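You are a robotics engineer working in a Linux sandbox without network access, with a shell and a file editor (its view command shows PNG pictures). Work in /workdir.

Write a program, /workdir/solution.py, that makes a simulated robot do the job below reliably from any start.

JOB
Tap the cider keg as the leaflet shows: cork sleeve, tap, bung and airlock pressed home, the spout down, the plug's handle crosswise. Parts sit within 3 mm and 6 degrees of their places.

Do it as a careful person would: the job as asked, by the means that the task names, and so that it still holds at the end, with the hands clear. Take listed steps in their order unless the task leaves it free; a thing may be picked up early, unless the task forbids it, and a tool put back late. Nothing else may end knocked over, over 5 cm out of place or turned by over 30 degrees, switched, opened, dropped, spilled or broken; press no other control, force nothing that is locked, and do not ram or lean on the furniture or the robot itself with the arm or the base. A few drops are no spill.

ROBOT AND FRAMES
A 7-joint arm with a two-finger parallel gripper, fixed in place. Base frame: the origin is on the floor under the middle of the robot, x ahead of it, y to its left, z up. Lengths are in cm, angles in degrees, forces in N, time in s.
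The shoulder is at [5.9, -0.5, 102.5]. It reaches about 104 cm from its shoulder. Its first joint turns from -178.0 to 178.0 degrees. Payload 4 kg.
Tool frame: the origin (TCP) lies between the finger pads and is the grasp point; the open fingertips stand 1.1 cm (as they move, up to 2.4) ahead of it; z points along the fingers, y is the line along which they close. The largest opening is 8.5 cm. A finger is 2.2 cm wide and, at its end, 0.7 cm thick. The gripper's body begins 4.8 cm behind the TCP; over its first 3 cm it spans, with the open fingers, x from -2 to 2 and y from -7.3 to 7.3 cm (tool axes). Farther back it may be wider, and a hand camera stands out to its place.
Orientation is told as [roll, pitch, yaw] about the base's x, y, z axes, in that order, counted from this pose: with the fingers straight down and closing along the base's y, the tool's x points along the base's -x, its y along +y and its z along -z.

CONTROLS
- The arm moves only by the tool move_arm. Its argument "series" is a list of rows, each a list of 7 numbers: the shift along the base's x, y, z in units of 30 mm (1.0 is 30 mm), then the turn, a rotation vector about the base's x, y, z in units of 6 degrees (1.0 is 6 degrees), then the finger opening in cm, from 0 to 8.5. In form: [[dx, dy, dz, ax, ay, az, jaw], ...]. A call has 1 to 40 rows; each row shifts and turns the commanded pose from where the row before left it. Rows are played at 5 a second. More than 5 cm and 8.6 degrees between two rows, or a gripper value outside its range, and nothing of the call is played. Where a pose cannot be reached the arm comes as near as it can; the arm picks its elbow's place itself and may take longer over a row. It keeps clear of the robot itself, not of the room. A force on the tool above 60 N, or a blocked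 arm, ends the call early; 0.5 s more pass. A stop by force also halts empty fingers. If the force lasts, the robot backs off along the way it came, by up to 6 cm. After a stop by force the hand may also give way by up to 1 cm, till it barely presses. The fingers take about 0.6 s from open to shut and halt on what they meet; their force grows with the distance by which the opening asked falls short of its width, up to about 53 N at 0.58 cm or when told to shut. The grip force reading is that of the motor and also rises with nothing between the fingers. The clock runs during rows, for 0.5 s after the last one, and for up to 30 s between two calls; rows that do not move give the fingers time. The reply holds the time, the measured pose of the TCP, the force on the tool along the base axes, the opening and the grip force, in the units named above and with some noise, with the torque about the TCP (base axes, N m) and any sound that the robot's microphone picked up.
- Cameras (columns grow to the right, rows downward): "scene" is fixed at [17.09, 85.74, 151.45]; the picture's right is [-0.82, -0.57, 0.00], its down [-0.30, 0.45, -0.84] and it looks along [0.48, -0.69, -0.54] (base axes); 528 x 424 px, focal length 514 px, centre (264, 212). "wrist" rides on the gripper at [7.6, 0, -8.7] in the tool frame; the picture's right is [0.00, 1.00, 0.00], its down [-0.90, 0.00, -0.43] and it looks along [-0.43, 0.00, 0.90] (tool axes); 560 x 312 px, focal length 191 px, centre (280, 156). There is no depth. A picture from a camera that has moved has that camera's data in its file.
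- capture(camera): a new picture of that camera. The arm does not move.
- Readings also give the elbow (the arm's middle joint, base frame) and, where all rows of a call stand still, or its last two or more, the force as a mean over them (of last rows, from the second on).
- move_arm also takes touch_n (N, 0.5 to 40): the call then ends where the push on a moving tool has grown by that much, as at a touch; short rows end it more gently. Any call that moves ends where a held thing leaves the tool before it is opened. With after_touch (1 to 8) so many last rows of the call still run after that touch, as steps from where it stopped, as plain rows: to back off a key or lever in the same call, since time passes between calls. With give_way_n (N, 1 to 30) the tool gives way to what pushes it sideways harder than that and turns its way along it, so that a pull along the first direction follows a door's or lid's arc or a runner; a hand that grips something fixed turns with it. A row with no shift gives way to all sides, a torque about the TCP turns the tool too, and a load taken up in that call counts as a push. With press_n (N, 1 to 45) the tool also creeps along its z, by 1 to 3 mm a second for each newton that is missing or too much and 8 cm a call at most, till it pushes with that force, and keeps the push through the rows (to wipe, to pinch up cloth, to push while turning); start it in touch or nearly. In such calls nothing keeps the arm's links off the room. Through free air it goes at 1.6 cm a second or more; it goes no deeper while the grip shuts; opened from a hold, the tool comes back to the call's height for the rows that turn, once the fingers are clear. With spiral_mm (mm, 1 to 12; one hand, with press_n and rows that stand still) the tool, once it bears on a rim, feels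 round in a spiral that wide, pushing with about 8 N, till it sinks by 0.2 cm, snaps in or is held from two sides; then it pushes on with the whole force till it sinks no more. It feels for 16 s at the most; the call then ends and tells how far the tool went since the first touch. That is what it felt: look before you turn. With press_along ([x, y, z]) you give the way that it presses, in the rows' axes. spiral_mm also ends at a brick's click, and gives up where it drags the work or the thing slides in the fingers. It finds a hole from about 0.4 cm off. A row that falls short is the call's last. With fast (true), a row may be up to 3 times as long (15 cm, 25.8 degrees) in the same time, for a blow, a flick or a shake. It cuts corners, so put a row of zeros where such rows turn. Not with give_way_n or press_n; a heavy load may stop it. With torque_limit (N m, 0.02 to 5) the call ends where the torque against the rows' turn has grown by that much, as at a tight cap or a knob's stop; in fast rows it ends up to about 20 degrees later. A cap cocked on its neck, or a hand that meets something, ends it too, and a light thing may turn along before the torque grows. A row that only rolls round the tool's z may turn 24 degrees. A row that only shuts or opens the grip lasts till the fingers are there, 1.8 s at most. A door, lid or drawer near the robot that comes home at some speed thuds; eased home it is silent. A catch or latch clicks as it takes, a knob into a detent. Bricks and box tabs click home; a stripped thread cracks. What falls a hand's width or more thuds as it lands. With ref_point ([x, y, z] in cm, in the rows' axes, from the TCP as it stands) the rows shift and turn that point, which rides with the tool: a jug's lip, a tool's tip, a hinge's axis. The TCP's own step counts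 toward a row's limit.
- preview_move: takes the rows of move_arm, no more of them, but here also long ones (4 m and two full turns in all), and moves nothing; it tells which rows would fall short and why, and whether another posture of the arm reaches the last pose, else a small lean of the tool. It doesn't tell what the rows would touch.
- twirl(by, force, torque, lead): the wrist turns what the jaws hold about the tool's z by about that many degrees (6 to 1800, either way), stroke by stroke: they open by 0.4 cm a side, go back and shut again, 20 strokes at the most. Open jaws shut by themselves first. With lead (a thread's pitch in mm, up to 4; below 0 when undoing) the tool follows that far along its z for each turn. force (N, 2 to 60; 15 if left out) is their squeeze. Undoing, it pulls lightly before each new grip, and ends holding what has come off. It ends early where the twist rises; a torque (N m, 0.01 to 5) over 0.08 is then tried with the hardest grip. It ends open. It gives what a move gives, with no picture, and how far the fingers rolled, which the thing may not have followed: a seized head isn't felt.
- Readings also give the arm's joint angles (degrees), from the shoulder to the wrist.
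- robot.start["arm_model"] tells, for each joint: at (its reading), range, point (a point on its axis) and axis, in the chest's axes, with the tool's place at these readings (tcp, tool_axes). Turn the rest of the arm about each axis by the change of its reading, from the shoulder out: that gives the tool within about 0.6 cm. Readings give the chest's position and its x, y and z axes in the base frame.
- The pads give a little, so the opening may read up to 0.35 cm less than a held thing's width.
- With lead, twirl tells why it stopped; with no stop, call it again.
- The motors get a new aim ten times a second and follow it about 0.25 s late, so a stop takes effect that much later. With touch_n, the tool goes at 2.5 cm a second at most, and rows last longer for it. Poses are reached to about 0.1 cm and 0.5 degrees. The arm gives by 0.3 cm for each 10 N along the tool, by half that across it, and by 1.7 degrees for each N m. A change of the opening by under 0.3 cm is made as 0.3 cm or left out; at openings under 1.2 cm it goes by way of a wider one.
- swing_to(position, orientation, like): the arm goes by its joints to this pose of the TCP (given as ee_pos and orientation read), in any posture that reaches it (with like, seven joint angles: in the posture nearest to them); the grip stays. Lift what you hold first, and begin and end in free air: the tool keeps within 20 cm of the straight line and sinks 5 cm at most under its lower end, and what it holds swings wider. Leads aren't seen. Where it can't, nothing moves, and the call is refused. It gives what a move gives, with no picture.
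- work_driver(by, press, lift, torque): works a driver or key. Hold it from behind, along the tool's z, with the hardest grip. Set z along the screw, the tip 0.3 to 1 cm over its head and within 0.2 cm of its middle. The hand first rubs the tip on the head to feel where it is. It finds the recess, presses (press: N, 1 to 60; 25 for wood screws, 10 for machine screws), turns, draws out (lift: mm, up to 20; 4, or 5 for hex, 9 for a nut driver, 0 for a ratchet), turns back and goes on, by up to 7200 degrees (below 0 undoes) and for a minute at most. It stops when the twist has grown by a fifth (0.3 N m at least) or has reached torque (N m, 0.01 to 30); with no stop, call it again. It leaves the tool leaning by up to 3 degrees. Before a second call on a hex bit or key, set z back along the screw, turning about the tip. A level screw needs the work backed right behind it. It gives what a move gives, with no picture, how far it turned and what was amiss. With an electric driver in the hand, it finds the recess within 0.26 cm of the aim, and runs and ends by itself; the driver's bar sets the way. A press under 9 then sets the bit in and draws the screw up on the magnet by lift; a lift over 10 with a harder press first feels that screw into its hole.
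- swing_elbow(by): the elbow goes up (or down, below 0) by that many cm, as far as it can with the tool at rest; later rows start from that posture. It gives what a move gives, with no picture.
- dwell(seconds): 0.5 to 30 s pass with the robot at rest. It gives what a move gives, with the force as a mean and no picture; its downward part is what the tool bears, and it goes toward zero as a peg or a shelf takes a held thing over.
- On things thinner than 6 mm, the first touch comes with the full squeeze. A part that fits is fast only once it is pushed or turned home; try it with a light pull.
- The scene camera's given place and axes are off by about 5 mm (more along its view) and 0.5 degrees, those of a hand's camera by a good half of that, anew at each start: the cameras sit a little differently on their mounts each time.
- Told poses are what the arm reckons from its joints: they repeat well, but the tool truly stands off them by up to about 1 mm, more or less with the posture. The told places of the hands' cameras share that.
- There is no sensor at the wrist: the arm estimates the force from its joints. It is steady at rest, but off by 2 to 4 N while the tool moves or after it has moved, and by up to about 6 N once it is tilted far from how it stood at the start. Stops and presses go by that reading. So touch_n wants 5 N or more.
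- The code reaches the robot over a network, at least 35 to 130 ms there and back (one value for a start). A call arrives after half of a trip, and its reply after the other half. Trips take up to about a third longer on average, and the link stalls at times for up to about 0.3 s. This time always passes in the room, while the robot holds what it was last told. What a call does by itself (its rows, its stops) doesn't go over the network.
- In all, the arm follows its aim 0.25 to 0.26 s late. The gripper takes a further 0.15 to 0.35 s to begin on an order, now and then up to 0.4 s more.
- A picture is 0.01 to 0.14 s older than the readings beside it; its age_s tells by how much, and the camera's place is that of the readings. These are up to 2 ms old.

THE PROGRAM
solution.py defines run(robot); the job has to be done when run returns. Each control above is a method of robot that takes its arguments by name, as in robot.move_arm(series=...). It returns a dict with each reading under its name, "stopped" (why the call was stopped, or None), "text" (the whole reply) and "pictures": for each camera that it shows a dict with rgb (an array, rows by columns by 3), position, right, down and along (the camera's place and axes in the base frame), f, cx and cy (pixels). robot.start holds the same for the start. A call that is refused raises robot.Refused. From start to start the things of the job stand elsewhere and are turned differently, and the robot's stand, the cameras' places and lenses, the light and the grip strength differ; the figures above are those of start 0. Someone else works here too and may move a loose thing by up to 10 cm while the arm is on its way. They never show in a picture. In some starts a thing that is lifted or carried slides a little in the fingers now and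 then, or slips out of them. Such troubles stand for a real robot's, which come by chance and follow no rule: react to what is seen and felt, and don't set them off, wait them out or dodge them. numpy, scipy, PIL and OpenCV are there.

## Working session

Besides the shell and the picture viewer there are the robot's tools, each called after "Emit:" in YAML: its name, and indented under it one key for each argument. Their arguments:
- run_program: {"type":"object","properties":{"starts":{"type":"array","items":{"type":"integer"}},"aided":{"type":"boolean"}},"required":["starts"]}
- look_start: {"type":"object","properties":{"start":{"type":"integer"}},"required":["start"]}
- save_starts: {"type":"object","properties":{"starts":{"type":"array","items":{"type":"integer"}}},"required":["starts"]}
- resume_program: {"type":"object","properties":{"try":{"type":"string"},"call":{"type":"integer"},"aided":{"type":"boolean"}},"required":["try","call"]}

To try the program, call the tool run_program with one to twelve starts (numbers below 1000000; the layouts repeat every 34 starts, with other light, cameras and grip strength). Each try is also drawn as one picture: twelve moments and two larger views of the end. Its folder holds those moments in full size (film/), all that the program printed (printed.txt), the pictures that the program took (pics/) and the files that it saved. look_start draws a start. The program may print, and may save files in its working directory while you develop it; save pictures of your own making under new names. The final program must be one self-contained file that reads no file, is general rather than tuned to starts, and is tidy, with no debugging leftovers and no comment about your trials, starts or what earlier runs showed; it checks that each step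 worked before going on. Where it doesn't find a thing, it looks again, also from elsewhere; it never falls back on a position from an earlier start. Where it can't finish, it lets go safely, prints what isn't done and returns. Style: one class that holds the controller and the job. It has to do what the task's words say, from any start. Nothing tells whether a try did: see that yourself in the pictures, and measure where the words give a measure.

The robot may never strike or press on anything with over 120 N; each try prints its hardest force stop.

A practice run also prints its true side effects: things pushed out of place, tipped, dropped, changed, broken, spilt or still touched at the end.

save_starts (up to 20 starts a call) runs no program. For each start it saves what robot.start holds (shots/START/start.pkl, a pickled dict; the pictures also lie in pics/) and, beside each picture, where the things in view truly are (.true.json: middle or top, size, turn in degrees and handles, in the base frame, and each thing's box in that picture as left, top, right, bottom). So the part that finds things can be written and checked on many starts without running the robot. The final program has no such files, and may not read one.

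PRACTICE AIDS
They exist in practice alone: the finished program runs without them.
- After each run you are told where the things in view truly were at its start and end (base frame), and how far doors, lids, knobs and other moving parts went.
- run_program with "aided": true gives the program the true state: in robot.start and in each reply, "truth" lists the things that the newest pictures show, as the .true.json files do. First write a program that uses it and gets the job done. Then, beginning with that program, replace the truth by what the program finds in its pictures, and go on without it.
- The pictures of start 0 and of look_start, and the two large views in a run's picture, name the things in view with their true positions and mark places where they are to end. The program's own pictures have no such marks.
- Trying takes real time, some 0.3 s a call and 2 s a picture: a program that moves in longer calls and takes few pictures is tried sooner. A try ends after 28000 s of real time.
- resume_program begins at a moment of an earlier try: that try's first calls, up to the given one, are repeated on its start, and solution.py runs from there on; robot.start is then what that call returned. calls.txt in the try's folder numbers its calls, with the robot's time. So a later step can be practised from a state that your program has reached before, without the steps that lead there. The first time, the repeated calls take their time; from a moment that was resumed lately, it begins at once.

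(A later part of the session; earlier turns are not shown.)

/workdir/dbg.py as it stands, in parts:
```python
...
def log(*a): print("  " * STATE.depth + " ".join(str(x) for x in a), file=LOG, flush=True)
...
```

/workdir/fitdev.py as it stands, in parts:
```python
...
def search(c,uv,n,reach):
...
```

```bash
cd /workdir && python /tmp/brief.py '026_*'
```

```text
===== 026_start0
fit sleeve @28 t57 | w3.2 o4.6 c2.2 z [ 0.26  0.04 -0.97]  
   in hand sleeve shift [-0.08  0.05  0.07] turn [0.23 4.98 0.93] err [0.06 0.03 0.02]
   sits sleeve True off [-0.05  0.03  0.08] ang [-0.08  0.51 -0.  ] sup 0.74 err [-0.02  0.06  0.04]
fit tap @71 t148 | w2.6 o4.0 c0.4 z [ 0.26  0.01 -0.96]  
   sits tap True off [-0.02 -0.01  0.03] ang [-0.14 -0.5  -0.02] sup 0.67 err [-0.03  0.04  0.11]
fit plug @108 t219 | w4.0 o5.3 c0.2 z [-0.13  0.24 -0.96]  
   sits plug True off [-0.   -0.07  0.03] ang [ 1.68  0.23 -0.62] sup 0.79 err [0.03 0.   0.  ]
fit bung @157 t299 | w4.0 o5.4 c2.6 z [ 0.   -0.01 -1.  ]  
   sits bung False off [-0.02 -0.    0.58] ang [ 0.24 -2.04  0.  ] sup 0.82 err [-0.02  0.    0.02]
   > press bung @204 t378
   sits bung True off [-0.   -0.   -0.02] ang [-0.33 -0.94 -0.  ] sup 0.86 err [0.   0.   0.02]
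fit airlock @229 t415 | w3.3 o4.7 c0.4 z [-0.1  -0.23 -0.97]  
   sits airlock True off [0.01 0.01 0.01] ang [ 0.01  0.2  -0.  ] sup 0.92 err [ 0.07 -0.02  0.04]
confirm airlock @280 t507
   sits airlock True off [-0.01  0.01 -0.  ] ang [-0.08  0.34  0.  ] sup 0.93 err [ 0.06 -0.02  0.03]
confirm tap @296 t544
   sits tap True off [0.01 0.01 0.06] ang [-0.04 -0.38 -0.07] sup 0.64 err [-0.06  0.    0.12]
confirm plug @311 t570
   sits plug True off [0.01 0.   0.  ] ang [ 1.32  0.54 -0.46] sup 0.75 err [ 0.02  0.02 -0.01]
end ['> withdraw @326 t595']

===== 026_start1
fit sleeve @22 t33 | w3.2 o4.6 c2.2 z [ 0.26  0.01 -0.96]  
   sits sleeve True off [-0.04  0.06  0.1 ] ang [-0.76 -0.51  0.  ] sup 0.74 err [-0.17 -0.16  0.06]
fit tap @62 t120 | w2.6 o4.0 c2.3 z [ 0.    0.01 -1.  ]  
   refusal: it found no way there; nothing moved
   sits tap True off [-0.08  0.03 -0.02] ang [ 0.79  0.51 -0.06] sup 0.55 err [-0.14 -0.07  0.17]
fit plug @110 t213 | w4.0 o4.7 c5.4 z [ 0.12 -0.42 -0.9 ] rests 37 [-0.81  0.58 -0.09] 
   > lay_down @126 t247
     #130 w1.77 f [0.4 0.2 0.7] the held thing left the tool; the commanded pose i thud
   RAISE the plug has slipped out of the fingers
   RAISE the plug has slipped out of the fingers
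   RAISE the plug has slipped out of the fingers
   RAISE the plug has slipped out of the fingers
   > find plug @130 t254 | w4.0 o5.3 c0.4 z [ 0.08  0.42 -0.9 ] rests 37 [0. 0. 1.] 
   > lay_down @153 t295
     #158 w0.00 f [-1.5 -1.   1.1] the held thing left the tool; the commanded pose i
   RAISE the plug has slipped out of the fingers
   RAISE the plug has slipped out of the fingers
   RAISE the plug has slipped out of the fingers
   RAISE the plug has slipped out of the fingers
   > find plug @158 t303 | w4.0 o4.7 c4.3 z [-0.22  0.4  -0.89] rests 37 [0. 0. 1.] 
   > lay_down @177 t339 | w4.0 o5.3 c0.0 z [-0.  0. -1.]  
   in hand plug shift [-0.67  0.    0.19] turn [ -0.09 -31.35   0.3 ] err [ 0.48 -0.15  0.01]
   RAISE the plug does not go into its hole
   RAISE the plug does not go into its hole
   > start_afresh @323 t505
   > lay_down @324 t507
     #331 w0.00 f [-1.2  0.  -0.1] the held thing left the tool; the commanded pose i thud
   RAISE the plug has slipped out of the fingers
   RAISE the plug has slipped out of the fingers
   RAISE the plug has slipped out of the fingers
   > find plug @331 t518
   search_part plug @337 t525  (<[ 81.86 -50.6   75.36] z[-0.7  0.42) cpu 2.1
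   search_part plug @344 t537  (<[ 62.62 -15.33  75.78] z[-0.2  0.49) cpu 3.0 | w4.0 o5.3 c1.2 z [ 0.4   0.15 -0.91] rests 37 [0. 0. 1.] 
   > lay_down @381 t612 | w4.0 o5.3 c0.0 z [ 0.  0. -1.]  
   sits plug True off [0.01 0.05 0.07] ang [-0.29 -0.54  1.48] sup 0.78 err [-0.18 -0.12 -0.03]
fit bung @477 t744 | w4.0 o5.4 c2.6 z [ 0.01  0.02 -1.  ]  
   sits bung False off [0.01 0.01 0.24] ang [ 0.78 -0.03  0.  ] sup 0.87 err [-0.12 -0.19  0.07]
   > press bung @523 t821
   sits bung True off [ 0.01  0.04 -0.03] ang [-0.1  -0.44 -0.  ] sup 0.87 err [-0.12 -0.16 -0.01]
fit airlock @545 t856 | w3.3 o4.7 c0.4 z [-0.14 -0.22 -0.97]  
   RAISE there is no clear way for the arm
   RAISE there is no clear way for the arm
   RAISE there is no clear way for the arm
   > start_afresh @545 t856 | w3.3 o4.7 c0.2 z [-0.04 -0.24 -0.97]  
   RAISE there is no clear way for the arm
   RAISE there is no clear way for the arm
   RAISE there is no clear way for the arm
   > start_afresh @572 t917 | w3.3 o4.7 c0.4 z [-0.1  -0.22 -0.97]  
   sits airlock True off [-0.06 -0.   -0.  ] ang [-0.48  0.63 -0.  ] sup 0.95 err [-0.14 -0.14  0.06]
confirm airlock @641 t1046
   sits airlock True off [-0.03 -0.01  0.  ] ang [-0.61  0.53  0.  ] sup 0.93 err [-0.12 -0.14  0.06]
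confirm tap @651 t1064
   sits tap True off [-0.05  0.05  0.05] ang [ 0.9   0.72 -0.02] sup 0.57 err [-0.18 -0.11  0.18]
confirm plug @664 t1086
   sits plug True off [-0.03 -0.01 -0.03] ang [ 0.89 -0.35  0.98] sup 0.78 err [-0.2  -0.15  0.03]
end ['> withdraw @676 t1107']

===== 026_start41
fit sleeve @20 t28 | w3.2 o4.6 c2.2 z [ 0.24 -0.08 -0.97]  
   sits sleeve True off [ 0.03 -0.03  0.02] ang [-0.95  0.2   0.  ] sup 0.69 err [-0.08 -0.06 -0.01]
fit tap @69 t121 | w2.6 o4.0 c2.3 z [ 0.01  0.03 -1.  ]  
   in hand tap shift [-0.19 -0.03  0.46] turn [ 0.78 -0.08  0.28] err [-0.07  0.    0.13]
   sits tap True off [-0.05  0.06  0.08] ang [ 1.03  0.33 -2.22] sup 0.54 err [-0.14  0.05  0.14]
fit plug @107 t199 | w1.1 o1.8 c10.2 z [-0.03 -0.45 -0.89]  
   refusal: it found no way there; nothing moved
   refusal: it found no way there; nothing moved
   in hand plug shift [-0.15  0.17  0.37] turn [ 0.12 -0.88 -0.11] err [-0.01  0.18  0.1 ]
   RAISE the plug does not go into its hole
   RAISE the plug does not go into its hole
   > start_afresh @289 t387
   > lay_down @290 t389 | w4.0 o5.3 c0.4 z [ 0.3  -0.07 -0.95] rests 37 [0. 0. 1.] 
   in hand plug shift [-0.13 -0.02  0.09] turn [ 0.95 -6.27  0.18] err [-0.02 -0.07 -0.03]
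   > lay_down @344 t483 | w4.0 o5.3 c0.4 z [ 0.22 -0.26 -0.94] rests 37 [0. 0. 1.] 
   in hand plug shift [-0.16 -0.    0.03] turn [-0.07 -5.39 -0.24] err [-0.1  -0.11  0.01]
   > lay_down @364 t514 | w4.0 o5.3 c0.0 z [ 0.01 -0.01 -1.  ]  
   sits plug True off [-0.01  0.02  0.  ] ang [-0.06 -0.36  0.93] sup 0.69 err [-0.08  0.08 -0.04]
fit bung @443 t634 | w4.0 o5.4 c2.6 z [ 0.    0.01 -1.  ]  
   < pick False cpu 0.1
   > find bung @456 t663 | w4.0 o5.4 c2.6 z [ 0.01 -0.02 -1.  ]  
   sits bung False off [-0.03 -0.02  0.62] ang [ 0.96 -1.56 -0.  ] sup 0.76 err [-0.1   0.02  0.08]
   > press bung @514 t754
   sits bung True off [-0.    0.02 -0.02] ang [-0.49 -0.12  0.  ] sup 0.70 err [-0.07 -0.03  0.05]
fit airlock @537 t788 | w3.3 o4.7 c0.3 z [ 0.73  0.04 -0.68]  
   in hand airlock shift [-0.17  0.09  0.41] turn [-0.35  1.82  0.42] err [-0.23  0.32 -0.06]
   sits airlock True off [-0.05 -0.01  0.04] ang [2.13 0.24 0.  ] sup 0.91 err [-0.15 -0.04  0.09]
confirm airlock @584 t868
   sits airlock True off [-0.03  0.01  0.04] ang [2.32 0.08 0.  ] sup 0.92 err [-0.13 -0.02  0.09]
confirm tap @594 t885
   sits tap True off [-0.02  0.05  0.06] ang [ 1.29  0.1  -1.36] sup 0.58 err [-0.12  0.07  0.12]
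confirm plug @608 t910
   sits plug True off [-0.04  0.03 -0.01] ang [ 0.05 -1.01  1.72] sup 0.77 err [-0.07  0.08 -0.03]
end ['> withdraw @621 t932']

===== 026_start42
fit sleeve @21 t32 | w3.2 o4.6 c2.2 z [ 0.25  0.11 -0.96]  
     #31 w0.00 f [ 1.7  1.7 -0.8] stopped in row 6: the held thing left the tool; th
   RAISE the sleeve has slipped out of the fingers
   RAISE the sleeve has slipped out of the fingers
   RAISE the sleeve has slipped out of the fingers
   > find sleeve @31 t77 | w3.2 o4.6 c2.2 z [ 0.17  0.18 -0.97]  
   RAISE the sleeve cannot be put in as it is held
   RAISE the sleeve cannot be put in as it is held
   > start_afresh @51 t113
   > lay_down @52 t115
   RAISE the camera cannot be brought there
   RAISE the camera cannot be brought there
   > start_afresh @67 t135 | w3.2 o4.6 c2.2 z [ 0.67  0.69 -0.28]  
   in hand sleeve shift [ 0.08 -0.01  0.21] turn [ 0.05  4.24 -0.12] err [ 0.04  0.08 -0.17]
   in hand sleeve shift [ 0.07 -0.05 -0.48] turn [-0.1  -4.9  -0.32] err [-0.07 -0.11 -0.03]
   sits sleeve True off [-0.01  0.04  0.05] ang [ 0.78  0.3  -0.  ] sup 0.81 err [-0.12 -0.08  0.02]
fit tap @159 t321 | w2.6 o4.0 c2.3 z [-0.  0. -1.]  
   refusal: it found no way there; nothing moved
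   sits tap True off [-0.06  0.07  0.05] ang [-0.68  0.07 -0.42] sup 0.66 err [-0.17 -0.05  0.1 ]
fit plug @202 t406 | w4.0 o5.3 c0.0 z [-0.02  0.01 -1.  ]  
   sits plug True off [-0.03 -0.02 -0.03] ang [ 0.26 -0.12  0.67] sup 0.77 err [-0.07 -0.14 -0.09]
fit bung @256 t487 | w4.0 o5.4 c2.6 z [ 0.01  0.02 -1.  ]  
   in hand bung shift [ 0.18  0.04 -0.38] turn [0.28 0.38 0.04] err [-0.08 -0.1  -0.02]
   sits bung True off [-0.04  0.01  0.01] ang [-0.06 -0.66 -0.  ] sup 0.72 err [-0.12 -0.06 -0.  ]
fit airlock @309 t571 | w3.3 o4.7 c0.2 z [ 0.01 -0.04 -1.  ]  
   sits airlock True off [-0.03  0.06  0.02] ang [-1.06  0.62  0.  ] sup 0.95 err [-0.1  -0.09 -0.05]
confirm airlock @385 t675
   sits airlock True off [-0.04  0.06  0.03] ang [-1.02  0.54  0.  ] sup 0.93 err [-0.11 -0.09 -0.04]
confirm tap @395 t693
   sits tap True off [-0.02  0.07  0.03] ang [-0.49 -0.15 -0.22] sup 0.62 err [-0.15 -0.08  0.1 ]
confirm plug @407 t713
   sits plug True off [-0.03 -0.01 -0.02] ang [ 0.71 -0.04  0.61] sup 0.79 err [-0.07 -0.12 -0.06]
end ['> withdraw @421 t733']
```

```bash
cd /workdir && awk '/> fit plug/,/> fit bung/' runs/026_start1/log.txt | cut -c1-190 | grep -v "search_part\|^ *[<>] \(push\|ease\)" | head -150
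```

```text
> fit plug @110 t213
  > put_in plug @110 t213
    > fetch plug @110 t213
      #111 picture scene no 16
      plan plug w4.0 o4.7 c5.4 z [ 0.12 -0.42 -0.9 ] rests 37 [-0.81  0.58 -0.09] cpu 8
      > pick plug @111 t213
        #119 picture wrist no 17
        #120 [40.39 25.5  83.01] w4.68 f [-1.05  0.34  0.78]   
        #121 [41.03 23.47 78.74] w4.68 f [-0.4  0.9  1.2]   
        #122 [41.3  22.78 76.85] w4.68 f [-0.2  0.5  1.7]   
        #123 [41.27 22.76 76.93] w3.99 f [-0.41  0.78  0.75]   
        #124 [41.27 22.76 76.93] w3.99 f [-0.53  0.87  0.54]   
        #125 [40.66 24.77 81.49] w3.99 f [-0.9 -0.1  0.4]   
        #126 picture wrist no 18
        in hand plug shift [0.27 0.04 0.21] turn [ 0.03 -0.9  -0.35] None err [-0.1   0.16  0.34]
      < pick True cpu 0.2
      > lay_down @126 t247
        > bring @126 t247
          #130 [ 44.64  -6.87 103.96] w1.77 f [0.4 0.2 0.7] the held thing left the tool; the commanded pose i thud 
          RAISE the plug has slipped out of the fingers
        RAISE the plug has slipped out of the fingers
      RAISE the plug has slipped out of the fingers
    RAISE the plug has slipped out of the fingers
  > put_in plug @130 t254
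    > fetch plug @130 t254
      > find plug @130 t254
        #131 [ 44.64  -6.84 103.96] w8.52 f [0.38 0.15 0.64]   
        #134 picture wrist no 19
        #135 picture scene no 20
        #140 picture wrist no 21
        #141 picture scene no 22
      #142 picture scene no 23
      plan plug w4.0 o5.3 c0.4 z [ 0.08  0.42 -0.9 ] rests 37 [0. 0. 1.] cpu 4
      > pick plug @142 t271
        #146 picture wrist no 24
        #147 [35.01 -6.41 82.78] w5.31 f [0.01 1.46 0.03]   
        #148 [35.45 -4.33 78.3 ] w5.31 f [0.1 1.4 0.5]   
        #149 [35.64 -3.41 76.39] w5.31 f [0.3 0.4 0.4]   
        #150 [35.58 -3.42 76.58] w3.99 f [-0.92  0.17  3.75]   
        #151 [35.59 -3.42 76.58] w3.99 f [-0.59  0.34  4.9 ]   
        #152 [35.28 -5.6  80.84] w3.99 f [-0.5  0.4  1.7]   
        #153 picture wrist no 25
        in hand plug shift [ 0.16  0.01 -0.06] turn [ 0.49  0.15 -0.06] None err [-0.1  -0.19  0.23]
      < pick True cpu 0.1
      > lay_down @153 t295
        > bring @153 t295
          #158 [ 45.82 -22.86  81.98] w0.00 f [-1.5 -1.   1.1] the held thing left the tool; the commanded pose i  
          RAISE the plug has slipped out of the fingers
        RAISE the plug has slipped out of the fingers
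      RAISE the plug has slipped out of the fingers
    RAISE the plug has slipped out of the fingers
  > put_in plug @158 t303
    > fetch plug @158 t303
      > find plug @158 t303
        #159 [ 45.75 -22.91  81.95] w8.49 f [-0.47 -0.84  0.65]   
        #162 picture wrist no 26
        #163 picture scene no 27
        #166 picture wrist no 28
        #167 picture scene no 29
      #168 picture scene no 30
      plan plug w4.0 o4.7 c4.3 z [-0.22  0.4  -0.89] rests 37 [0. 0. 1.] cpu 9
      > pick plug @168 t314
        #170 picture wrist no 31
        #171 [ 41.2  -28.97  82.85] w4.68 f [0.72 1.07 0.76]   
        #172 [ 40.01 -26.97  78.43] w4.68 f [-0.1  0.7  0.1]   
        #173 [ 39.62 -26.21  76.67] w4.68 f [-0.6  1.2  0. ]   
        #174 [ 39.63 -26.23  76.7 ] w4.05 f [-0.57  1.16  0.04]   
        #175 [ 39.63 -26.23  76.7 ] w4.05 f [-0.54  1.17  0.01]   
        #176 [ 40.7  -28.31  81.1 ] w4.05 f [-0.3  2.1 -0.7]   
        #177 picture wrist no 32
        in hand plug shift [-0.02  0.1   0.06] turn [ 1.8   0.66 -0.6 ] None err [-0.14 -0.09  0.08]
      < pick True cpu 0.1
      > lay_down @177 t339
        > bring @177 t339
        < bring <[-0. -0. -0.] z[ 0. -0.  1.] y[-0. -1. -0.]> cpu 0.0
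        #184 picture wrist no 33
        in hand plug shift [ 0.12 -0.18  0.09] turn [0.83 0.85 0.04] None err [-0.07 -0.    0.19]
        #185 [ 37.14 -38.6   80.12] w4.05 f [-0.6 -1.6  1.5]   
        #186 [ 37.1  -38.57  78.35] w4.05 f [-0.8  0.1  6.2]   
          #187 [ 37.09 -38.57  78.35] w4.05 f [-0.8 -0.5  3.7]   
        > let_go @187 t354
          #188 [ 37.08 -38.56  78.3 ] w4.68 f [-1.14 -0.61  2.18]   
          #189 [ 41.1  -35.87  79.72] w4.68 f [-1.7 -1.5  1.5]   
      plan plug w4.0 o5.3 c0.0 z [-0.  0. -1.] rests 0 [] cpu 3
      > pick plug @189 t358
        #190 [ 41.09 -35.88  79.72] w8.52 f [-1.7  -1.6   1.45]   
        #194 picture wrist no 34
        #195 [ 35.49 -39.74  86.23] w5.31 f [-0.13  0.82  0.37]   
        #196 [ 35.41 -39.72  80.91] w5.31 f [0.4 0.2 1.1]   
        #197 [ 35.45 -39.73  79.03] w5.31 f [-0.4  1.   1.8]   
        #198 [ 35.42 -39.73  79.15] w3.99 f [-0.53  0.82  1.  ]   
        #199 [ 35.42 -39.73  79.15] w3.99 f [-0.58  0.86  0.89]   
        #200 [ 35.44 -39.74  84.04] w3.99 f [0.3 0.5 0.6]   
        #201 picture wrist no 35
        in hand plug shift [-0.   -0.02 -0.01] turn [ 0.07 -0.32 -0.12] None err [-0.15 -0.05  0.18]
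      < pick True cpu 0.2
    > enter plug @201 t379
      > bring @201 t379
      < bring <[-0. -0. -0.] z[-0.  0.  1.] y[-0. -1.  0.]> cpu 0.3
      #211 [32.84 12.95 92.04] w3.99 rel [0.02 0.01 4.04] F [-1.6 -0.9 -0.5]   
      #212 picture wrist no 36
      in hand plug shift [ 0.02 -0.1   0.35] turn [-0.35  0.79  0.33] None err [-0.3  -0.17  0.23]
      #213 [32.78 12.96 91.37] w3.99 rel [-0.04  0.04  3.07] F [-0.4 -0.5 -0.4]   
      #214 [32.77 12.97 90.96] w3.99 rel [-0.03  0.05  2.66] F [-0.  -0.7 -1. ] stopped in row 4: the force on the tool changed by  
        #215 [32.69 13.05 90.77] w3.99 rel [0.04 0.14 2.47] F [  0.87  -5.79 -12.01]   
        #216 [32.63 13.01 90.67] w3.99 rel [0.01 0.19 2.37] F [  0.36  -5.18 -20.61]   
        #217 [32.65 13.01 90.5 ] w3.99 rel [0.01 0.17 2.2 ] F [-1.1 -0.8  0. ]   
      #218 [32.93 13.03 92.35] w3.99 rel [ 0.04 -0.07  4.05] F [-1.1 -0.6  0.2]   
      #219 picture wrist no 37
      in hand plug shift [-0.02 -0.02  0.03] turn [ 0.06 -0.59 -0.04] None err [-0.26 -0.12  0.21]
      #220 [32.78 13.13 91.38] w3.99 rel [0.11 0.04 3.06] F [ 0.5 -0.1 -0.4]   
      #221 [32.72 13.22 90.99] w3.99 rel [0.2  0.11 2.67] F [-1.  -0.5 -1.3] stopped in row 4: the force on the tool changed by  
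        #222 [32.74 13.25 90.98] w3.99 rel [0.22 0.09 2.66] F [  1.78  -2.88 -17.61]   
        #223 [32.73 13.23 90.97] w3.99 rel [0.21 0.08 2.65] F [  1.07  -2.27 -23.  ]   
        #224 [32.75 13.23 90.98] w3.99 rel [0.21 0.08 2.66] F [-0.31 -0.79 -6.5 ]   
      #225 [32.85 12.94 92.15] w3.99 rel [-0.07 -0.03  3.83] F [-1.5 -0.2  0.3]   
      #226 picture wrist no 38
      in hand plug shift [ 0.04  0.06 -0.05] turn [ 0.31 -0.26  0.14] None err [-0.29 -0.15  0.26]
      #227 [32.85 12.74 91.33] w3.99 rel [-0.21  0.04  3.08] F [-0.8 -0.6 -0.5]   
      #228 [32.91 12.76 90.99] w3.99 rel [-0.19 -0.02  2.74] F [-1.1 -0.9 -0.8] stopped in row 4: the force on the tool changed by  
        #229 [32.89 12.81 90.97] w3.99 rel [-0.16 -0.01  2.72] F [  0.77  -3.97 -17.41]   
        #230 [32.86 12.8  90.96] w3.99 rel [-0.17  0.    2.71] F [  0.17  -2.06 -24.7 ]   
        #231 [32.89 12.78 90.98] w3.99 rel [-0.18 -0.02  2.73] F [-0.9   0.21 -5.  ]   
      #232 [32.84 12.91 92.1 ] w3.99 rel [-0.03  0.06  3.85] F [-1.1 -0.4  0.7]   
      #233 picture wrist no 39
      in hand plug shift [0.   0.   0.01] turn [-0.12  0.51 -0.02] None err [-0.24 -0.16  0.2 ]
      #234 [32.69 13.16 91.32] w3.99 rel [0.18 0.2  3.08] F [-0.3 -0.2  0.2]   
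      #235 [32.67 13.06 90.8 ] w3.99 rel [0.08 0.23 2.56] F [-0.7 -0.3 -0.7] stopped in row 4: the force on the tool changed by  
        #236 [32.68 13.05 90.71] w3.99 rel [0.06 0.21 2.47] F [  2.28  -3.38 -14.61]   
        #237 [32.66 13.04 90.4 ] w3.99 rel [0.05 0.2  2.16] F [  2.58  -0.88 -17.7 ]   
        #238 [32.66 13.02 90.35] w3.99 rel [0.04 0.2  2.11] F [  1.48  -0.87 -20.5 ]   
        #239 [32.68 13.02 90.36] w3.99 rel [0.04 0.19 2.12] F [ 1.39 -0.39 -5.2 ]   
      #240 [32.8  12.98 92.11] w3.99 rel [0.02 0.09 3.87] F [-1.1 -0.3  0.2]   
      #241 picture wrist no 40
      in hand plug shift [-0.04  0.    0.05] turn [ 0.12  0.62 -0.08] None err [-0.2  -0.19  0.16]
      #242 [33.02 12.84 91.27] w3.99 rel [-0.12 -0.22  2.97] F [-1.  -0.5 -0. ]   
      #243 [33.03 12.89 90.99] w3.99 rel [-0.07 -0.23  2.69] F [-1.4  -0.69 -2.2 ] stopped in row 3: the force on the tool changed by  
        #244 [33.03 12.91 90.98] w3.99 rel [-0.06 -0.23  2.68] F [ -0.61  -2.37 -13.  ]   
        #245 [33.03 12.92 90.97] w3.99 rel [-0.06 -0.24  2.67] F [ -0.32  -3.06 -24.01]   
        #246 [33.06 12.91 90.98] w3.99 rel [-0.06 -0.26  2.68] F [-1.01 -1.38 -8.1 ]   
      #247 [32.75 12.95 92.12] w3.99 rel [0.01 0.07 3.82] F [-0.  -0.7  0.3]   
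      #248 picture wrist no 41
      in hand plug shift [-0.   -0.01 -0.04] turn [ 0.32 -0.46  0.1 ] None err [-0.22 -0.13  0.21]
      #249 [32.61 12.75 91.27] w3.99 rel [-0.19  0.2   3.03] F [-0.7  0.2 -0.7]   
      #250 [32.64 12.85 90.8 ] w3.99 rel [-0.09  0.18  2.56] F [-0.9  -0.69 -1.4 ] stopped in row 4: the force on the tool changed by  
        #251 [32.66 12.87 90.54] w3.99 rel [-0.07  0.15  2.3 ] F [ -1.91  -1.37 -10.8 ]   
        #252 [32.69 12.88 90.41] w3.99 rel [-0.06  0.12  2.17] F [ -1.12  -3.76 -18.31]   
        #253 [32.64 12.93 90.21] w3.99 rel [-0.01  0.15  1.97] F [ -0.41  -0.56 -20.4 ]   
        #254 [32.66 12.91 90.17] w3.99 rel [-0.02  0.14  1.93] F [-2.5  -0.88 -6.3 ]   
      #255 [32.72 12.92 92.17] w3.99 rel [-0.    0.12  3.93] F [-0.4 -0.3 -0.7]   
```

```bash
cd /workdir && awk '/> fit plug/,/> fit bung/' runs/026_start1/log.txt | cut -c1-150 | grep -v "search_part\|^ *[<>] \(push\|ease\)" | sed -n '151,400p' | awk '/#(29[0-9]|3[0-3][0-9]) /||/in hand/||/#4[0-9][0-9] /' | sed 's/stopped in row.*//' | tail -n +7 | head -130
```

```text
      in hand plug shift [-0.    0.04 -0.01] turn [-0.02 -0.17  0.03] None err [-0.27 -0.13  0.27]
      #291 [32.71 12.63 91.21] w3.99 rel [-0.37  0.13  3.  ] F [-1.3 -0.9 -0.2]   
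      #292 [32.75 12.59 90.99] w3.99 rel [-0.41  0.1   2.78] F [-0.6 -0.3 -1.2] 
        #293 [32.76 12.61 90.98] w3.99 rel [-0.39  0.08  2.77] F [  0.49  -3.06 -15.61]   
        #294 [32.74 12.61 90.96] w3.99 rel [-0.39  0.09  2.75] F [ -0.31  -2.43 -26.01]   
        #295 [32.76 12.59 90.98] w3.99 rel [-0.41  0.08  2.77] F [-1.    0.02 -6.5 ]   
      #296 [32.74 12.97 92.03] w3.99 rel [-0.02  0.1   3.82] F [-0.2  0.  -0.1]   
      #297 picture wrist no 48
      in hand plug shift [-0.02 -0.    0.05] turn [0.02 0.72 0.03] None err [-0.25 -0.15  0.18]
      #298 [32.95 12.59 91.35] w3.99 rel [-0.4  -0.16  3.08] F [-1.  -1.3 -0.3]   
      #299 [32.97 12.6  90.97] w3.99 rel [-0.39 -0.17  2.7 ] F [-1.7  -1.09 -1.3 ] 
        #300 [33.   12.62 90.96] w3.99 rel [-0.38 -0.2   2.69] F [ -0.61  -3.26 -15.01]   
        #301 [33.   12.64 90.94] w3.99 rel [-0.36 -0.21  2.68] F [ -0.21  -3.93 -25.91]   
        #302 [33.02 12.63 90.96] w3.99 rel [-0.36 -0.22  2.69] F [-1.11 -2.08 -6.71]   
      #303 [32.77 12.93 92.13] w3.99 rel [-0.05  0.02  3.86] F [-1.1 -0.6  0.2]   
      #304 picture wrist no 49
      in hand plug shift [-0.01 -0.02 -0.04] turn [-0.31 -0.68 -0.05] None err [-0.27 -0.2   0.22]
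      #305 [33.19 12.84 91.3 ] w3.99 rel [-0.18 -0.38  3.07] F [-0.3 -1.1 -0.7]   
      #306 [33.17 12.87 90.99] w3.99 rel [-0.15 -0.37  2.76] F [-1.7  -0.59 -0.3 ] 
        #307 [33.17 12.89 90.98] w3.99 rel [-0.14 -0.37  2.75] F [  0.99  -4.04 -20.71]   
        #308 [33.19 12.89 90.99] w3.99 rel [-0.13 -0.39  2.76] F [-0.7  -1.38 -5.8 ]   
      #309 [32.78 13.02 92.09] w3.99 rel [-0.    0.06  3.87] F [-1.1  0.1 -0.5]   
      #310 picture wrist no 50
      in hand plug shift [-0.01  0.02  0.01] turn [ 0.09  0.78 -0.15] None err [-0.3  -0.11  0.17]
      #311 [33.25 13.1  91.29] w3.99 rel [ 0.09 -0.46  3.06] F [-1.8 -0.9  0.1]   
      #312 [33.22 13.05 90.97] w3.99 rel [ 0.04 -0.43  2.74] F [-1.  -1.4 -0.4] 
        #313 [33.24 13.08 90.96] w3.99 rel [ 0.06 -0.45  2.73] F [  0.79  -3.75 -17.21]   
        #314 [33.2  13.06 90.95] w3.99 rel [ 0.05 -0.43  2.72] F [ -0.01  -4.02 -25.51]   
        #315 [33.21 13.07 90.97] w3.99 rel [ 0.06 -0.44  2.74] F [-1.11 -2.38 -6.61]   
      #316 [32.75 12.98 92.11] w3.99 rel [-0.03  0.05  3.88] F [-1.8 -0.4  0.9]   
      #317 picture wrist no 51
      in hand plug shift [-0.67  0.    0.19] turn [ -0.09 -31.35   0.3 ] None err [ 0.48 -0.15  0.01]
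      #318 [34.06 13.43 91.32] w3.99 rel [ 0.42 -0.31  2.97] F [-0.7 -1.4 -0.1]   
      #319 [34.11 13.37 90.6 ] w3.99 rel [ 0.36 -0.38  2.24] F [-1.2 -0.2 -0.3] 
        #320 [34.07 13.4  90.6 ] w3.99 rel [ 0.38 -0.36  2.24] F [-0.2  -0.87 -8.7 ]   
        #321 [34.08 13.41 90.57] w3.99 rel [ 0.39 -0.37  2.21] F [  1.4    0.36 -21.2 ]   
        #322 [34.08 13.41 90.58] w3.99 rel [ 0.4  -0.36  2.22] F [-1.2   0.12 -5.9 ]   
      #323 [34.05 13.4  91.97] w3.99 rel [ 0.39 -0.32  3.61] F [-1.2 -0.9 -0.3]   
      #324 [34.07 13.41 94.96] w3.99 f [-1.1  1.4 -0.3]   
      #325 picture scene no 52
        #331 [ 48.14 -27.47 103.87] w0.00 f [-1.2  0.  -0.1] the held thing left the tool; the commanded pose i thud 
        #332 [ 48.12 -27.41 103.85] w8.49 f [-0.41  0.86  0.22]   
        #336 picture wrist no 53
        #337 picture scene no 54
        in hand plug shift [ 0.11 -0.05  0.01] turn [-0.63 -0.28  0.38] None err [-0.15 -0.06  0.12]
        in hand plug shift [0.14 0.06 0.02] turn [0.25 1.   0.07] None err [-0.05  0.11  0.2 ]
        #400 [ 48.25 -30.13  79.12] w5.31 f [0.3 0.6 0.7]   
        #401 [ 48.3  -30.13  79.13] w3.99 f [0.18 0.88 0.68]   
        #402 [ 48.3  -30.13  79.13] w3.99 f [0.07 1.04 0.58]   
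        #403 [ 48.16 -30.15  84.14] w3.99 f [-0.9  0.3  0.5]   
        #404 picture wrist no 68
        in hand plug shift [ 0.13 -0.   -0.08] turn [-0.53  0.48  0.44] None err [-0.2  -0.15  0.15]
      #414 [32.88 12.93 91.88] w3.99 rel [0.03 0.06 4.09] F [-0.5 -0.4 -0.3]   
      #415 picture wrist no 69
      in hand plug shift [-0.01 -0.11 -0.13] turn [-0.28 -0.87  0.2 ] None err [-0.31 -0.2   0.31]
      #416 [33.   13.07 90.67] w3.99 rel [ 0.04 -0.02  2.99] F [-1.2 -0.5 -0.1]   
      #417 [33.   13.05 90.56] w3.99 rel [ 0.02 -0.02  2.88] F [-0.8  -1.39 -1.7 ] 
        #418 [32.99 13.06 90.55] w3.99 rel [ 0.03 -0.02  2.87] F [  0.09  -2.66 -14.91]   
        #419 [32.99 13.08 90.54] w3.99 rel [ 0.05 -0.03  2.86] F [  1.49  -4.13 -26.11]   
        #420 [33.02 13.08 90.56] w3.99 rel [ 0.05 -0.05  2.88] F [ 0.4  -1.58 -7.2 ]   
      #421 [32.95 12.97 91.46] w3.99 rel [-0.04  0.04  3.78] F [-1.3  0.2  0.7]   
      #422 picture wrist no 70
      in hand plug shift [-0.02  0.01  0.13] turn [0.53 1.39 0.1 ] None err [-0.27 -0.17  0.26]
      #423 [32.82 13.25 90.94] w3.99 rel [0.25 0.06 3.14] F [-0.  -0.9 -0.4]   
      #424 [32.9  13.2  90.53] w3.99 rel [ 0.21 -0.01  2.73] F [-0.9  -0.89 -2.2 ] 
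        #425 [32.92 13.22 90.52] w3.99 rel [ 0.22 -0.03  2.72] F [  1.09  -2.95 -16.41]   
        #426 [32.9  13.24 90.5 ] w3.99 rel [ 0.24 -0.02  2.7 ] F [  2.7   -2.52 -26.71]   
        #427 [32.93 13.23 90.52] w3.99 rel [ 0.23 -0.04  2.72] F [ 0.1  -1.48 -7.  ]   
      #428 [32.9  13.09 91.7 ] w3.99 rel [ 0.1  -0.02  3.9 ] F [-0.8 -0.5  0.2]   
      #429 picture wrist no 71
      in hand plug shift [-0.02 -0.01  0.  ] turn [0.05 0.02 0.2 ] None err [-0.21 -0.13  0.19]
      #430 [32.84 12.69 90.79] w3.99 rel [-0.28  0.06  2.97] F [-0.2 -1.  -0.5]   
      #431 [32.85 12.76 90.56] w3.99 rel [-0.21  0.05  2.74] F [-0.7  -0.89 -1.1 ] 
        #432 [32.85 12.81 90.54] w3.99 rel [-0.19  0.04  2.72] F [  0.8   -2.15 -17.41]   
        #433 [32.85 12.82 90.52] w3.99 rel [-0.18  0.04  2.7 ] F [  0.9   -2.72 -25.21]   
        #434 [32.86 12.79 90.53] w3.99 rel [-0.19  0.03  2.71] F [-0.9   0.02 -5.5 ]   
      #435 [32.88 12.95 91.68] w3.99 rel [-0.03  0.01  3.86] F [-1.3 -0.9  0.5]   
      #436 picture wrist no 72
      in hand plug shift [ 0.03  0.03 -0.08] turn [ 0.33 -1.07  0.38] None err [-0.27 -0.14  0.25]
      #437 [32.79 13.08 90.76] w3.99 rel [0.11 0.16 3.02] F [-0.8 -0.7 -0.4]   
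      #438 [32.76 13.03 90.35] w3.99 rel [0.07 0.18 2.61] F [-0.81 -2.19 -1.61] 
        #439 [32.74 13.05 90.32] w3.99 rel [0.09 0.19 2.58] F [  1.6   -1.95 -14.71]   
        #440 [32.74 12.99 89.92] w3.99 rel [0.03 0.19 2.18] F [  2.3   -1.15 -17.  ]   
        #441 [32.76 12.99 89.77] w3.99 rel [0.04 0.16 2.03] F [  0.2   -1.93 -20.61]   
        #442 [32.78 13.01 89.78] w3.99 rel [0.05 0.15 2.04] F [ 1.3  -0.78 -6.1 ]   
      #443 [32.85 12.96 91.64] w3.99 rel [0.01 0.11 3.9 ] F [-0.7 -0.1 -0. ]   
      #444 picture wrist no 73
      in hand plug shift [-0.01 -0.02  0.05] turn [0.28 1.05 0.01] None err [-0.26 -0.14  0.26]
      #445 [33.1  12.8  90.79] w3.99 rel [-0.16 -0.23  3.  ] F [-1.1 -0.4 -0.1]   
      #446 [33.1  12.78 90.53] w3.99 rel [-0.18 -0.23  2.74] F [-1.2 -0.8 -0.4] 
        #447 [33.1  12.78 90.52] w3.99 rel [-0.18 -0.24  2.73] F [  1.8   -2.85 -17.01]   
        #448 [33.09 12.77 90.51] w3.99 rel [-0.19 -0.24  2.72] F [  0.4   -2.41 -24.91]   
        #449 [33.11 12.75 90.53] w3.99 rel [-0.2  -0.25  2.74] F [-0.7  -0.38 -5.2 ]   
      #450 [32.82 12.95 91.64] w3.99 rel [-0.01  0.05  3.85] F [-0.7  0.1 -0.1]   
      #451 picture wrist no 74
      in hand plug shift [-0.05 -0.01  0.04] turn [-0.18 -0.68  0.11] None err [-0.26 -0.15  0.22]
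      #452 [32.63 12.84 90.84] w3.99 rel [-0.13  0.24  3.01] F [-2.3  -0.09 -0.2 ]   
      #453 [32.74 12.94 90.32] w3.99 rel [-0.03  0.13  2.49] F [-0.3  -0.19 -1.2 ] 
        #454 [32.77 12.91 90.16] w3.99 rel [-0.06  0.1   2.33] F [-0.7  -0.86 -9.7 ]   
        #455 [32.76 12.86 89.95] w3.99 rel [-0.1   0.1   2.12] F [ -0.6   -1.44 -16.71]   
        #456 [32.74 12.88 89.7 ] w3.99 rel [-0.08  0.12  1.87] F [ -1.09  -0.53 -19.9 ]   
      #457 [32.71 12.85 89.43] w3.99 rel [-0.11  0.15  1.6 ] F [ -2.1   -2.31 -24.41]   
      #458 [32.74 12.89 89.05] w3.99 rel [-0.07  0.12  1.22] F [ -1.79  -1.31 -23.51]   
      #459 [32.73 12.89 88.66] w3.99 rel [-0.06  0.13  0.83] F [ -1.99   0.39 -23.2 ]   
      #460 [32.71 12.89 88.23] w3.99 rel [-0.07  0.14  0.4 ] F [ -1.79   0.29 -23.3 ]   
      #461 [32.71 12.87 88.04] w3.99 rel [-0.09  0.15  0.21] F [ -3.49  -0.99 -27.61]   
      #462 [32.7  12.93 87.97] w3.99 rel [-0.04  0.15  0.14] F [ -1.09  -1.36 -38.11]   
      #463 [32.73 12.94 88.  ] w3.99 rel [-0.03  0.14  0.17] F [-0.69  0.93 -7.2 ]   
      #464 [32.73 12.92 88.01] w5.37 f [-0.53  1.09  1.61]   
      #465 [32.52 12.86 92.82] w5.37 f [-0.9  0.3  0.1]   
    #466 [32.53 12.86 92.82] w8.52 f [-0.32  0.65  0.11]   
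    #471 picture wrist no 75
    #477 picture wrist no 76
```

```bash
cat > /tmp/forces.py <<'EOF'
import sys,re,glob
for f in sorted(glob.glob('/workdir/runs/'+sys.argv[1]+'/log.txt')):
    print('\n==',f.split('/')[-2],end=''); on=False
    for l in open(f):
        t=l.strip()
        if t.startswith('> enter'): on=not sys.argv[2:] or t.split()[2] in sys.argv[2:]; on and print('\n',t.split()[2],end=': ')
        elif t.startswith(('> let_go','RAISE')): on=False
        elif on and t.startswith('> twist_in'): print('TW',end=' ')
        elif on and 'picture' in t: print('|',end=' ')
        elif on and ' rel ' in t:
            r=[float(x) for x in re.search(r'rel \[(.*?)\]',t).group(1).split()]; F=[float(x) for x in re.search(r' F \[(.*?)\]',t).group(1).split()]
            if 'stopped' in t: print('T(%.2f,%.2f)%.2f'%tuple(r),end=' ')
            elif -F[2]>8.5: print('%.2f:%.0f%s'%(r[2],-F[2],'*' if 'snap' in t else ''),end=' ')
EOF
cd /workdir; python /tmp/forces.py '026_*' sleeve tap bung airlock; python /tmp/forces.py '026_start[04]*' plug | cut -c1-1500
```

```text
== 026_start0
 sleeve: | T(-0.04,0.05)0.30 0.25:10 0.24:13 0.23:18 0.24:20 0.23:23 0.12:25* 
 tap: | 
 bung: | TW T(-0.06,-0.03)1.12 1.12:13 1.13:18 1.13:23 1.12:25 1.10:30 0.64:29 0.08:26 -0.24:29 -0.67:29 
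 airlock: | 0.22:11 0.21:14 0.20:16 0.20:19 0.20:21 0.19:24 0.17:26 0.07:28* 
== 026_start1
 sleeve: | T(-0.03,0.05)0.37 0.26:10 0.16:14* 
 tap: | 
 bung: | T(0.04,-0.05)1.36 1.36:13 1.19:16 0.78:16 TW 0.62:21 0.47:24 0.09:24 -0.17:26 -0.58:26 
 airlock: | T(-0.02,0.07)0.25 0.22:9 0.21:13 0.20:18 0.20:22 0.19:27 0.09:31* 
== 026_start41
 sleeve: | T(0.01,0.02)1.71 0.32:11 0.31:13 0.30:17 0.29:21 0.28:26 0.19:26* 
 tap: | 
 bung: | TW T(0.10,0.03)0.29 0.23:11 T(0.04,-0.05)1.37 1.37:16 1.36:22 1.36:26 1.31:30 1.01:32 0.57:31 -0.21:25 -0.26:31 
 airlock: | T(-0.04,0.06)0.54 0.54:10 0.01:10 0.01:14 -0.08:19* 
== 026_start42
 sleeve: 
 sleeve: | T(-0.04,0.07)1.80 0.21:11 0.19:14 0.17:18 0.15:23 0.16:24 0.08:27* 
 tap: | 
 bung: | TW T(0.18,0.00)1.20 1.20:13 1.21:20 1.21:22 0.62:20 0.61:25 0.49:30 -0.09:27* 
 airlock: | T(0.05,0.01)2.15 2.15:10 2.15:15 2.15:19 | T(0.18,-0.02)2.13 2.13:11 2.13:14 2.11:18 2.12:22 | T(-0.19,0.03)2.16 2.17:10 2.16:14 2.17:19 | T(0.11,0.26)0.87 0.32:10 0.31:14 0.28:18 0.28:22 0.27:26 0.17:29* 
== 026_start0
 plug: | T(0.02,-0.11)1.88 1.82:12 1.59:14 1.24:16 0.90:16 0.49:15 0.12:13 -0.01:16 -0.02:23 -0.02:28 -0.04:34 -0.09:38 
== 026_start41
 plug: | T(0.06,0.03)2.34 2.32:9 2.25:11 2.12:12 1.98:13 1.98:18 1.96:21 | T(0.20,-0.01)2.38 2.35:13 2.19:12 2.02:13 2.02:17 2.01:20 | T(-0.23,-0.04)2.64 2.63:9 2.63:14 2.64:18 2.63:23 | T(0.13,0.11)2.39 2.39:11 2.35:14 2.35:18 2.04:14 2.03:19 2.02:22 | T(-0.11,-0.22)2.62 2.61:10 2.61:15 2.61:18 2.61:22 | T(-0.14,0.07)2.62 2.63:10 2.63:14 2.64:16 2.61:20 2.61:22 | T(0.02,-0.18)2.63 2.63:10 2.63:14 2.63:17 2.63:21 | T(0.43,0.07)2.59 2.59:9 2.59:14 2.58:17 2.58:19 2.57:23 | T(0.34,0.33)2.61 2.60:10 2.60:13 2.60:18 2.60:21 | T(0.04,0.51)2.66 2.60:11 2.61:16 2.60:20 2.60:10 | T(-0.27,0.39)2.66 2.65:10 2.66:14 2.66:18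 2.64:22 2.66:9 | T(-0.45,0.16)2.62 2.63:10 2.63:13 2.63:18 2.61:22 2.61:24 | T(-0.41,-0.16)2.63 2.63:9 2.63:13 2.64:17 2.64:22 | T(-0.23,-0.36)2.63 2.62:10 2.62:14 2.61:18 2.61:21 | T(0.07,-0.44)2.58 2.58:9 2.58:14 2.60:17 2.60:22 | T(0.34,-0.26)2.60 2.61:11 2.61:13 2.60:18 2.60:19 2.60:22 
 plug: | T(0.02,-0.02)2.60 2.59:18 2.57:29 | T(0.28,-0.03)2.55 2.54:17 2.53:29 2.55:9 | T(-0.16,-0.02)2.58 2.36:12 1.96:15 1.76:19 1.49:21 1.13:21 0.80:22 0.45:25 0.22:29 0.04:37 
== 026_start42
 plug: | T(0.03,0.12)2.59 2.46:11 2.12:15 1.79:17 1.51:17 1.11:17 0.73:18 0.29:17 0.27:30 0.15:38 
```

```bash
cd /workdir && awk '/> fit sleeve/,/> fit tap/' runs/026_start42/log.txt | cut -c1-170 | grep -v "search_part\|^ *[<>] \(push\|ease\)" | sed 's/stopped in row.*//' | head -90; awk '/> fit tap/,/> fit plug/' runs/026_start42/log.txt | cut -c1-150 | tail -32 | head -22
```

```text
> fit sleeve @21 t32
  > put_in sleeve @21 t32
    > fetch sleeve @21 t32
      plan sleeve w3.2 o4.6 c2.2 z [ 0.25  0.11 -0.96] rests 0 [] cpu 8
      > pick sleeve @21 t32
        #25 picture wrist no 6
        #26 [32.32 37.11 84.94] w4.58 f [0.43 0.63 1.43]   
        #27 [33.46 37.5  80.32] w4.58 f [-1.2  0.  -0.4]   
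        #28 [34.05 37.69 78.33] w4.58 f [0.3 0.5 1.3]   
        #29 [34.1  37.71 78.33] w3.04 f [-0.18  0.83  1.11]   
        #30 [34.1  37.71 78.33] w3.04 f [-0.18  0.83  1.04]   
        #31 [32.89 37.22 82.73] w0.00 f [ 1.7  1.7 -0.8] 
        RAISE the sleeve has slipped out of the fingers
      RAISE the sleeve has slipped out of the fingers
    RAISE the sleeve has slipped out of the fingers
  > put_in sleeve @31 t77
    > fetch sleeve @31 t77
      > find sleeve @31 t77
        #32 [32.88 37.24 82.78] w8.50 f [ 1.53  1.87 -0.56]   
        #34 picture wrist no 7
        #35 picture scene no 8
        #38 picture wrist no 9
        #39 picture scene no 10
      plan sleeve w3.2 o4.6 c2.2 z [ 0.17  0.18 -0.97] rests 0 [] cpu 7
      > pick sleeve @39 t85
        #44 picture wrist no 11
        #45 [33.34 32.85 84.78] w4.58 f [1.45 1.08 0.1 ]   
        #46 [34.14 33.79 80.05] w4.58 f [0.6 1.8 0.6]   
        #47 [34.59 34.16 78.16] w4.58 f [0.4 0.2 0.3]   
        #48 [34.56 34.16 78.14] w3.01 f [0.65 0.06 0.9 ]   
        #49 [34.56 34.16 78.15] w3.01 f [0.66 0.05 0.92]   
        #50 [33.6  33.25 82.97] w2.97 f [ 0.9 -0.7 -0.2]   
        #51 picture wrist no 12
        in hand sleeve shift [ 0.09  0.02 -0.27] turn [ 0.04 -0.56 -0.11] None err [-0.09 -0.06 -0.1 ]
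      < pick True cpu 0.1
    > enter sleeve @51 t113
      > bring @51 t113
      RAISE the sleeve cannot be put in as it is held
    RAISE the sleeve cannot be put in as it is held
  > start_afresh @51 t113
    > back_off @51 t113
      #52 [33.16 32.74 85.9 ] w2.97 f [ 0.7 -0.1 -0.3]   
    > lay_down @52 t115
      #53 picture scene no 13
      > bring @53 t115
      < bring <[ 0.  0. -0.] z[-0.  0.  1.] y[-1.  0. -0.]> cpu 0.1
      #61 picture wrist no 14
      in hand sleeve shift [-0.09 -0.03  0.18] turn [ 0.09 -0.99  0.29] None err [-0.16 -0.09 -0.15]
      #62 [ 47.84 -30.86  80.08] w2.97 f [ 1.  -2.9  0.8]   
      #63 [ 47.87 -30.89  77.98] w2.97 f [-0.5 -2.8  1.6]   
      > let_go @63 t129
        #64 [ 47.87 -30.89  77.97] w4.65 f [-0.38 -2.83  1.17]   
        #65 [ 50.98 -27.1   79.06] w4.65 f [ 1.  -3.7  0.8]   
    > survey @65 t133
      #66 [ 50.97 -27.11  79.06] w8.50 f [ 1.01 -3.69  0.85]   
      #67 picture scene no 15
      RAISE the camera cannot be brought there
    RAISE the camera cannot be brought there
  > start_afresh @67 t135
    > back_off @67 t135
      #68 [ 50.93 -27.11  82.12] w8.50 f [ 0.6 -2.7 -0.9]   
    > survey @68 t150
      #69 picture scene no 16
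      #78 picture wrist no 17
      #86 picture wrist no 18
      #90 picture wrist no 19
      #97 picture wrist no 20
      #98 picture scene no 21
      > search_fixture board @98 t202
      < search_fixture (<[38.9 32.2 74. ] z[0. 0. 1.] y[-0.04  1.    0.  ]>, 0.74) cpu 1.2
      > search_fixture keg @98 t202
      < search_fixture (<[49.27  7.87 74.  ] z[0. 0. 1.] y[0. 1. 0.]>, 0.75) cpu 0.7
  > put_in sleeve @98 t202
    > fetch sleeve @98 t202
      plan sleeve w3.2 o4.6 c2.2 z [ 0.67  0.69 -0.28] rests 0 [] cpu 8
      > pick sleeve @98 t202
        #110 picture wrist no 22
        #111 [ 41.03 -38.29  80.1 ] w4.65 f [-0.59  1.55 -0.35]   
        #112 [ 44.32 -34.77  78.67] w4.65 f [-0.9  2.4 -0.6]   
        #113 [ 45.64 -33.37  78.01] w4.65 f [-1.4 -0.7  0.5]   
        #114 [ 45.69 -33.43  78.11] w3.01 f [-1.3   0.54  0.63]   
        #115 [ 45.7  -33.43  78.11] w3.01 f [-1.55  0.9   1.05]   
        #116 [ 42.3  -36.71  79.32] w3.01 f [ 0.8  1.7 -1. ]   
        #117 picture wrist no 23
        in hand sleeve shift [ 0.08 -0.01  0.21] turn [ 0.05  4.24 -0.12] None err [ 0.04  0.08 -0.17]
      < pick True cpu 0.4
    > enter sleeve @117 t264
      > bring @117 t264
      < bring <[ 0. -0.  0.] z[ 0. -0.  1.] y[ 0.97 -0.26 -0.  ]> cpu 1.2
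      #126 [33.07  8.74 85.53] w2.97 rel [ 0.06 -0.03  3.34] F [-0.2 -0.6  0.6]   
        refusal: it found no way there; nothing moved
        REFUSED swing [-37.11 -14.05 -20.86 143.   -74.27  38.9  -84.16]
        #171 picture wrist no 27
        #172 [34.77 27.98 87.48] w4.09 f [ 0.58 -0.14  1.12]   
        #173 [34.75 28.02 82.56] w4.09 f [-0.1 -0.4  0. ]   
        #174 [34.66 28.04 80.62] w4.09 f [-0.6  1.7  0. ]   
        #175 [34.68 28.04 80.65] w2.59 f [0.34 1.31 1.07]   
        #176 [34.68 28.04 80.65] w2.59 f [0.65 1.19 1.48]   
        #177 [34.72 28.03 85.6 ] w2.59 f [ 0.2 -0.3 -1.3]   
        #178 picture wrist no 28
        in hand tap shift [-0.17 -0.05  0.27] turn [ 0.4  -0.14 -0.39] None err [-0.09 -0.07  0.01]
      < pick True cpu 2.2
    > enter tap @178 t362
      > bring @178 t362
      < bring <[-0. -0.  0.] z[0. 0. 1.] y[-0.  1.  0.]> cpu 0.4
      #184 [26.81  7.93 86.  ] w2.59 rel [-0.03  0.03  4.06] F [ 1.3   0.59 -0.4 ]   
      #185 picture wrist no 29
      in hand tap shift [-0.02 -0.06  0.02] turn [-0.29 -0.59  0.15] None err [-0.03 -0.06 -0.06]
      #186 [27.68  7.91 86.05] w2.59 rel [ 0.1  -0.02  3.2 ] F [ 0.4  -0.31 -0.69]   
      #187 [30.95  8.01 86.07] w2.59 rel [ 0.   -0.06 -0.07] F [-1.77 -2.37 -4.78]  snap 
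      > push @187 t381
    > ease @187 t381
```

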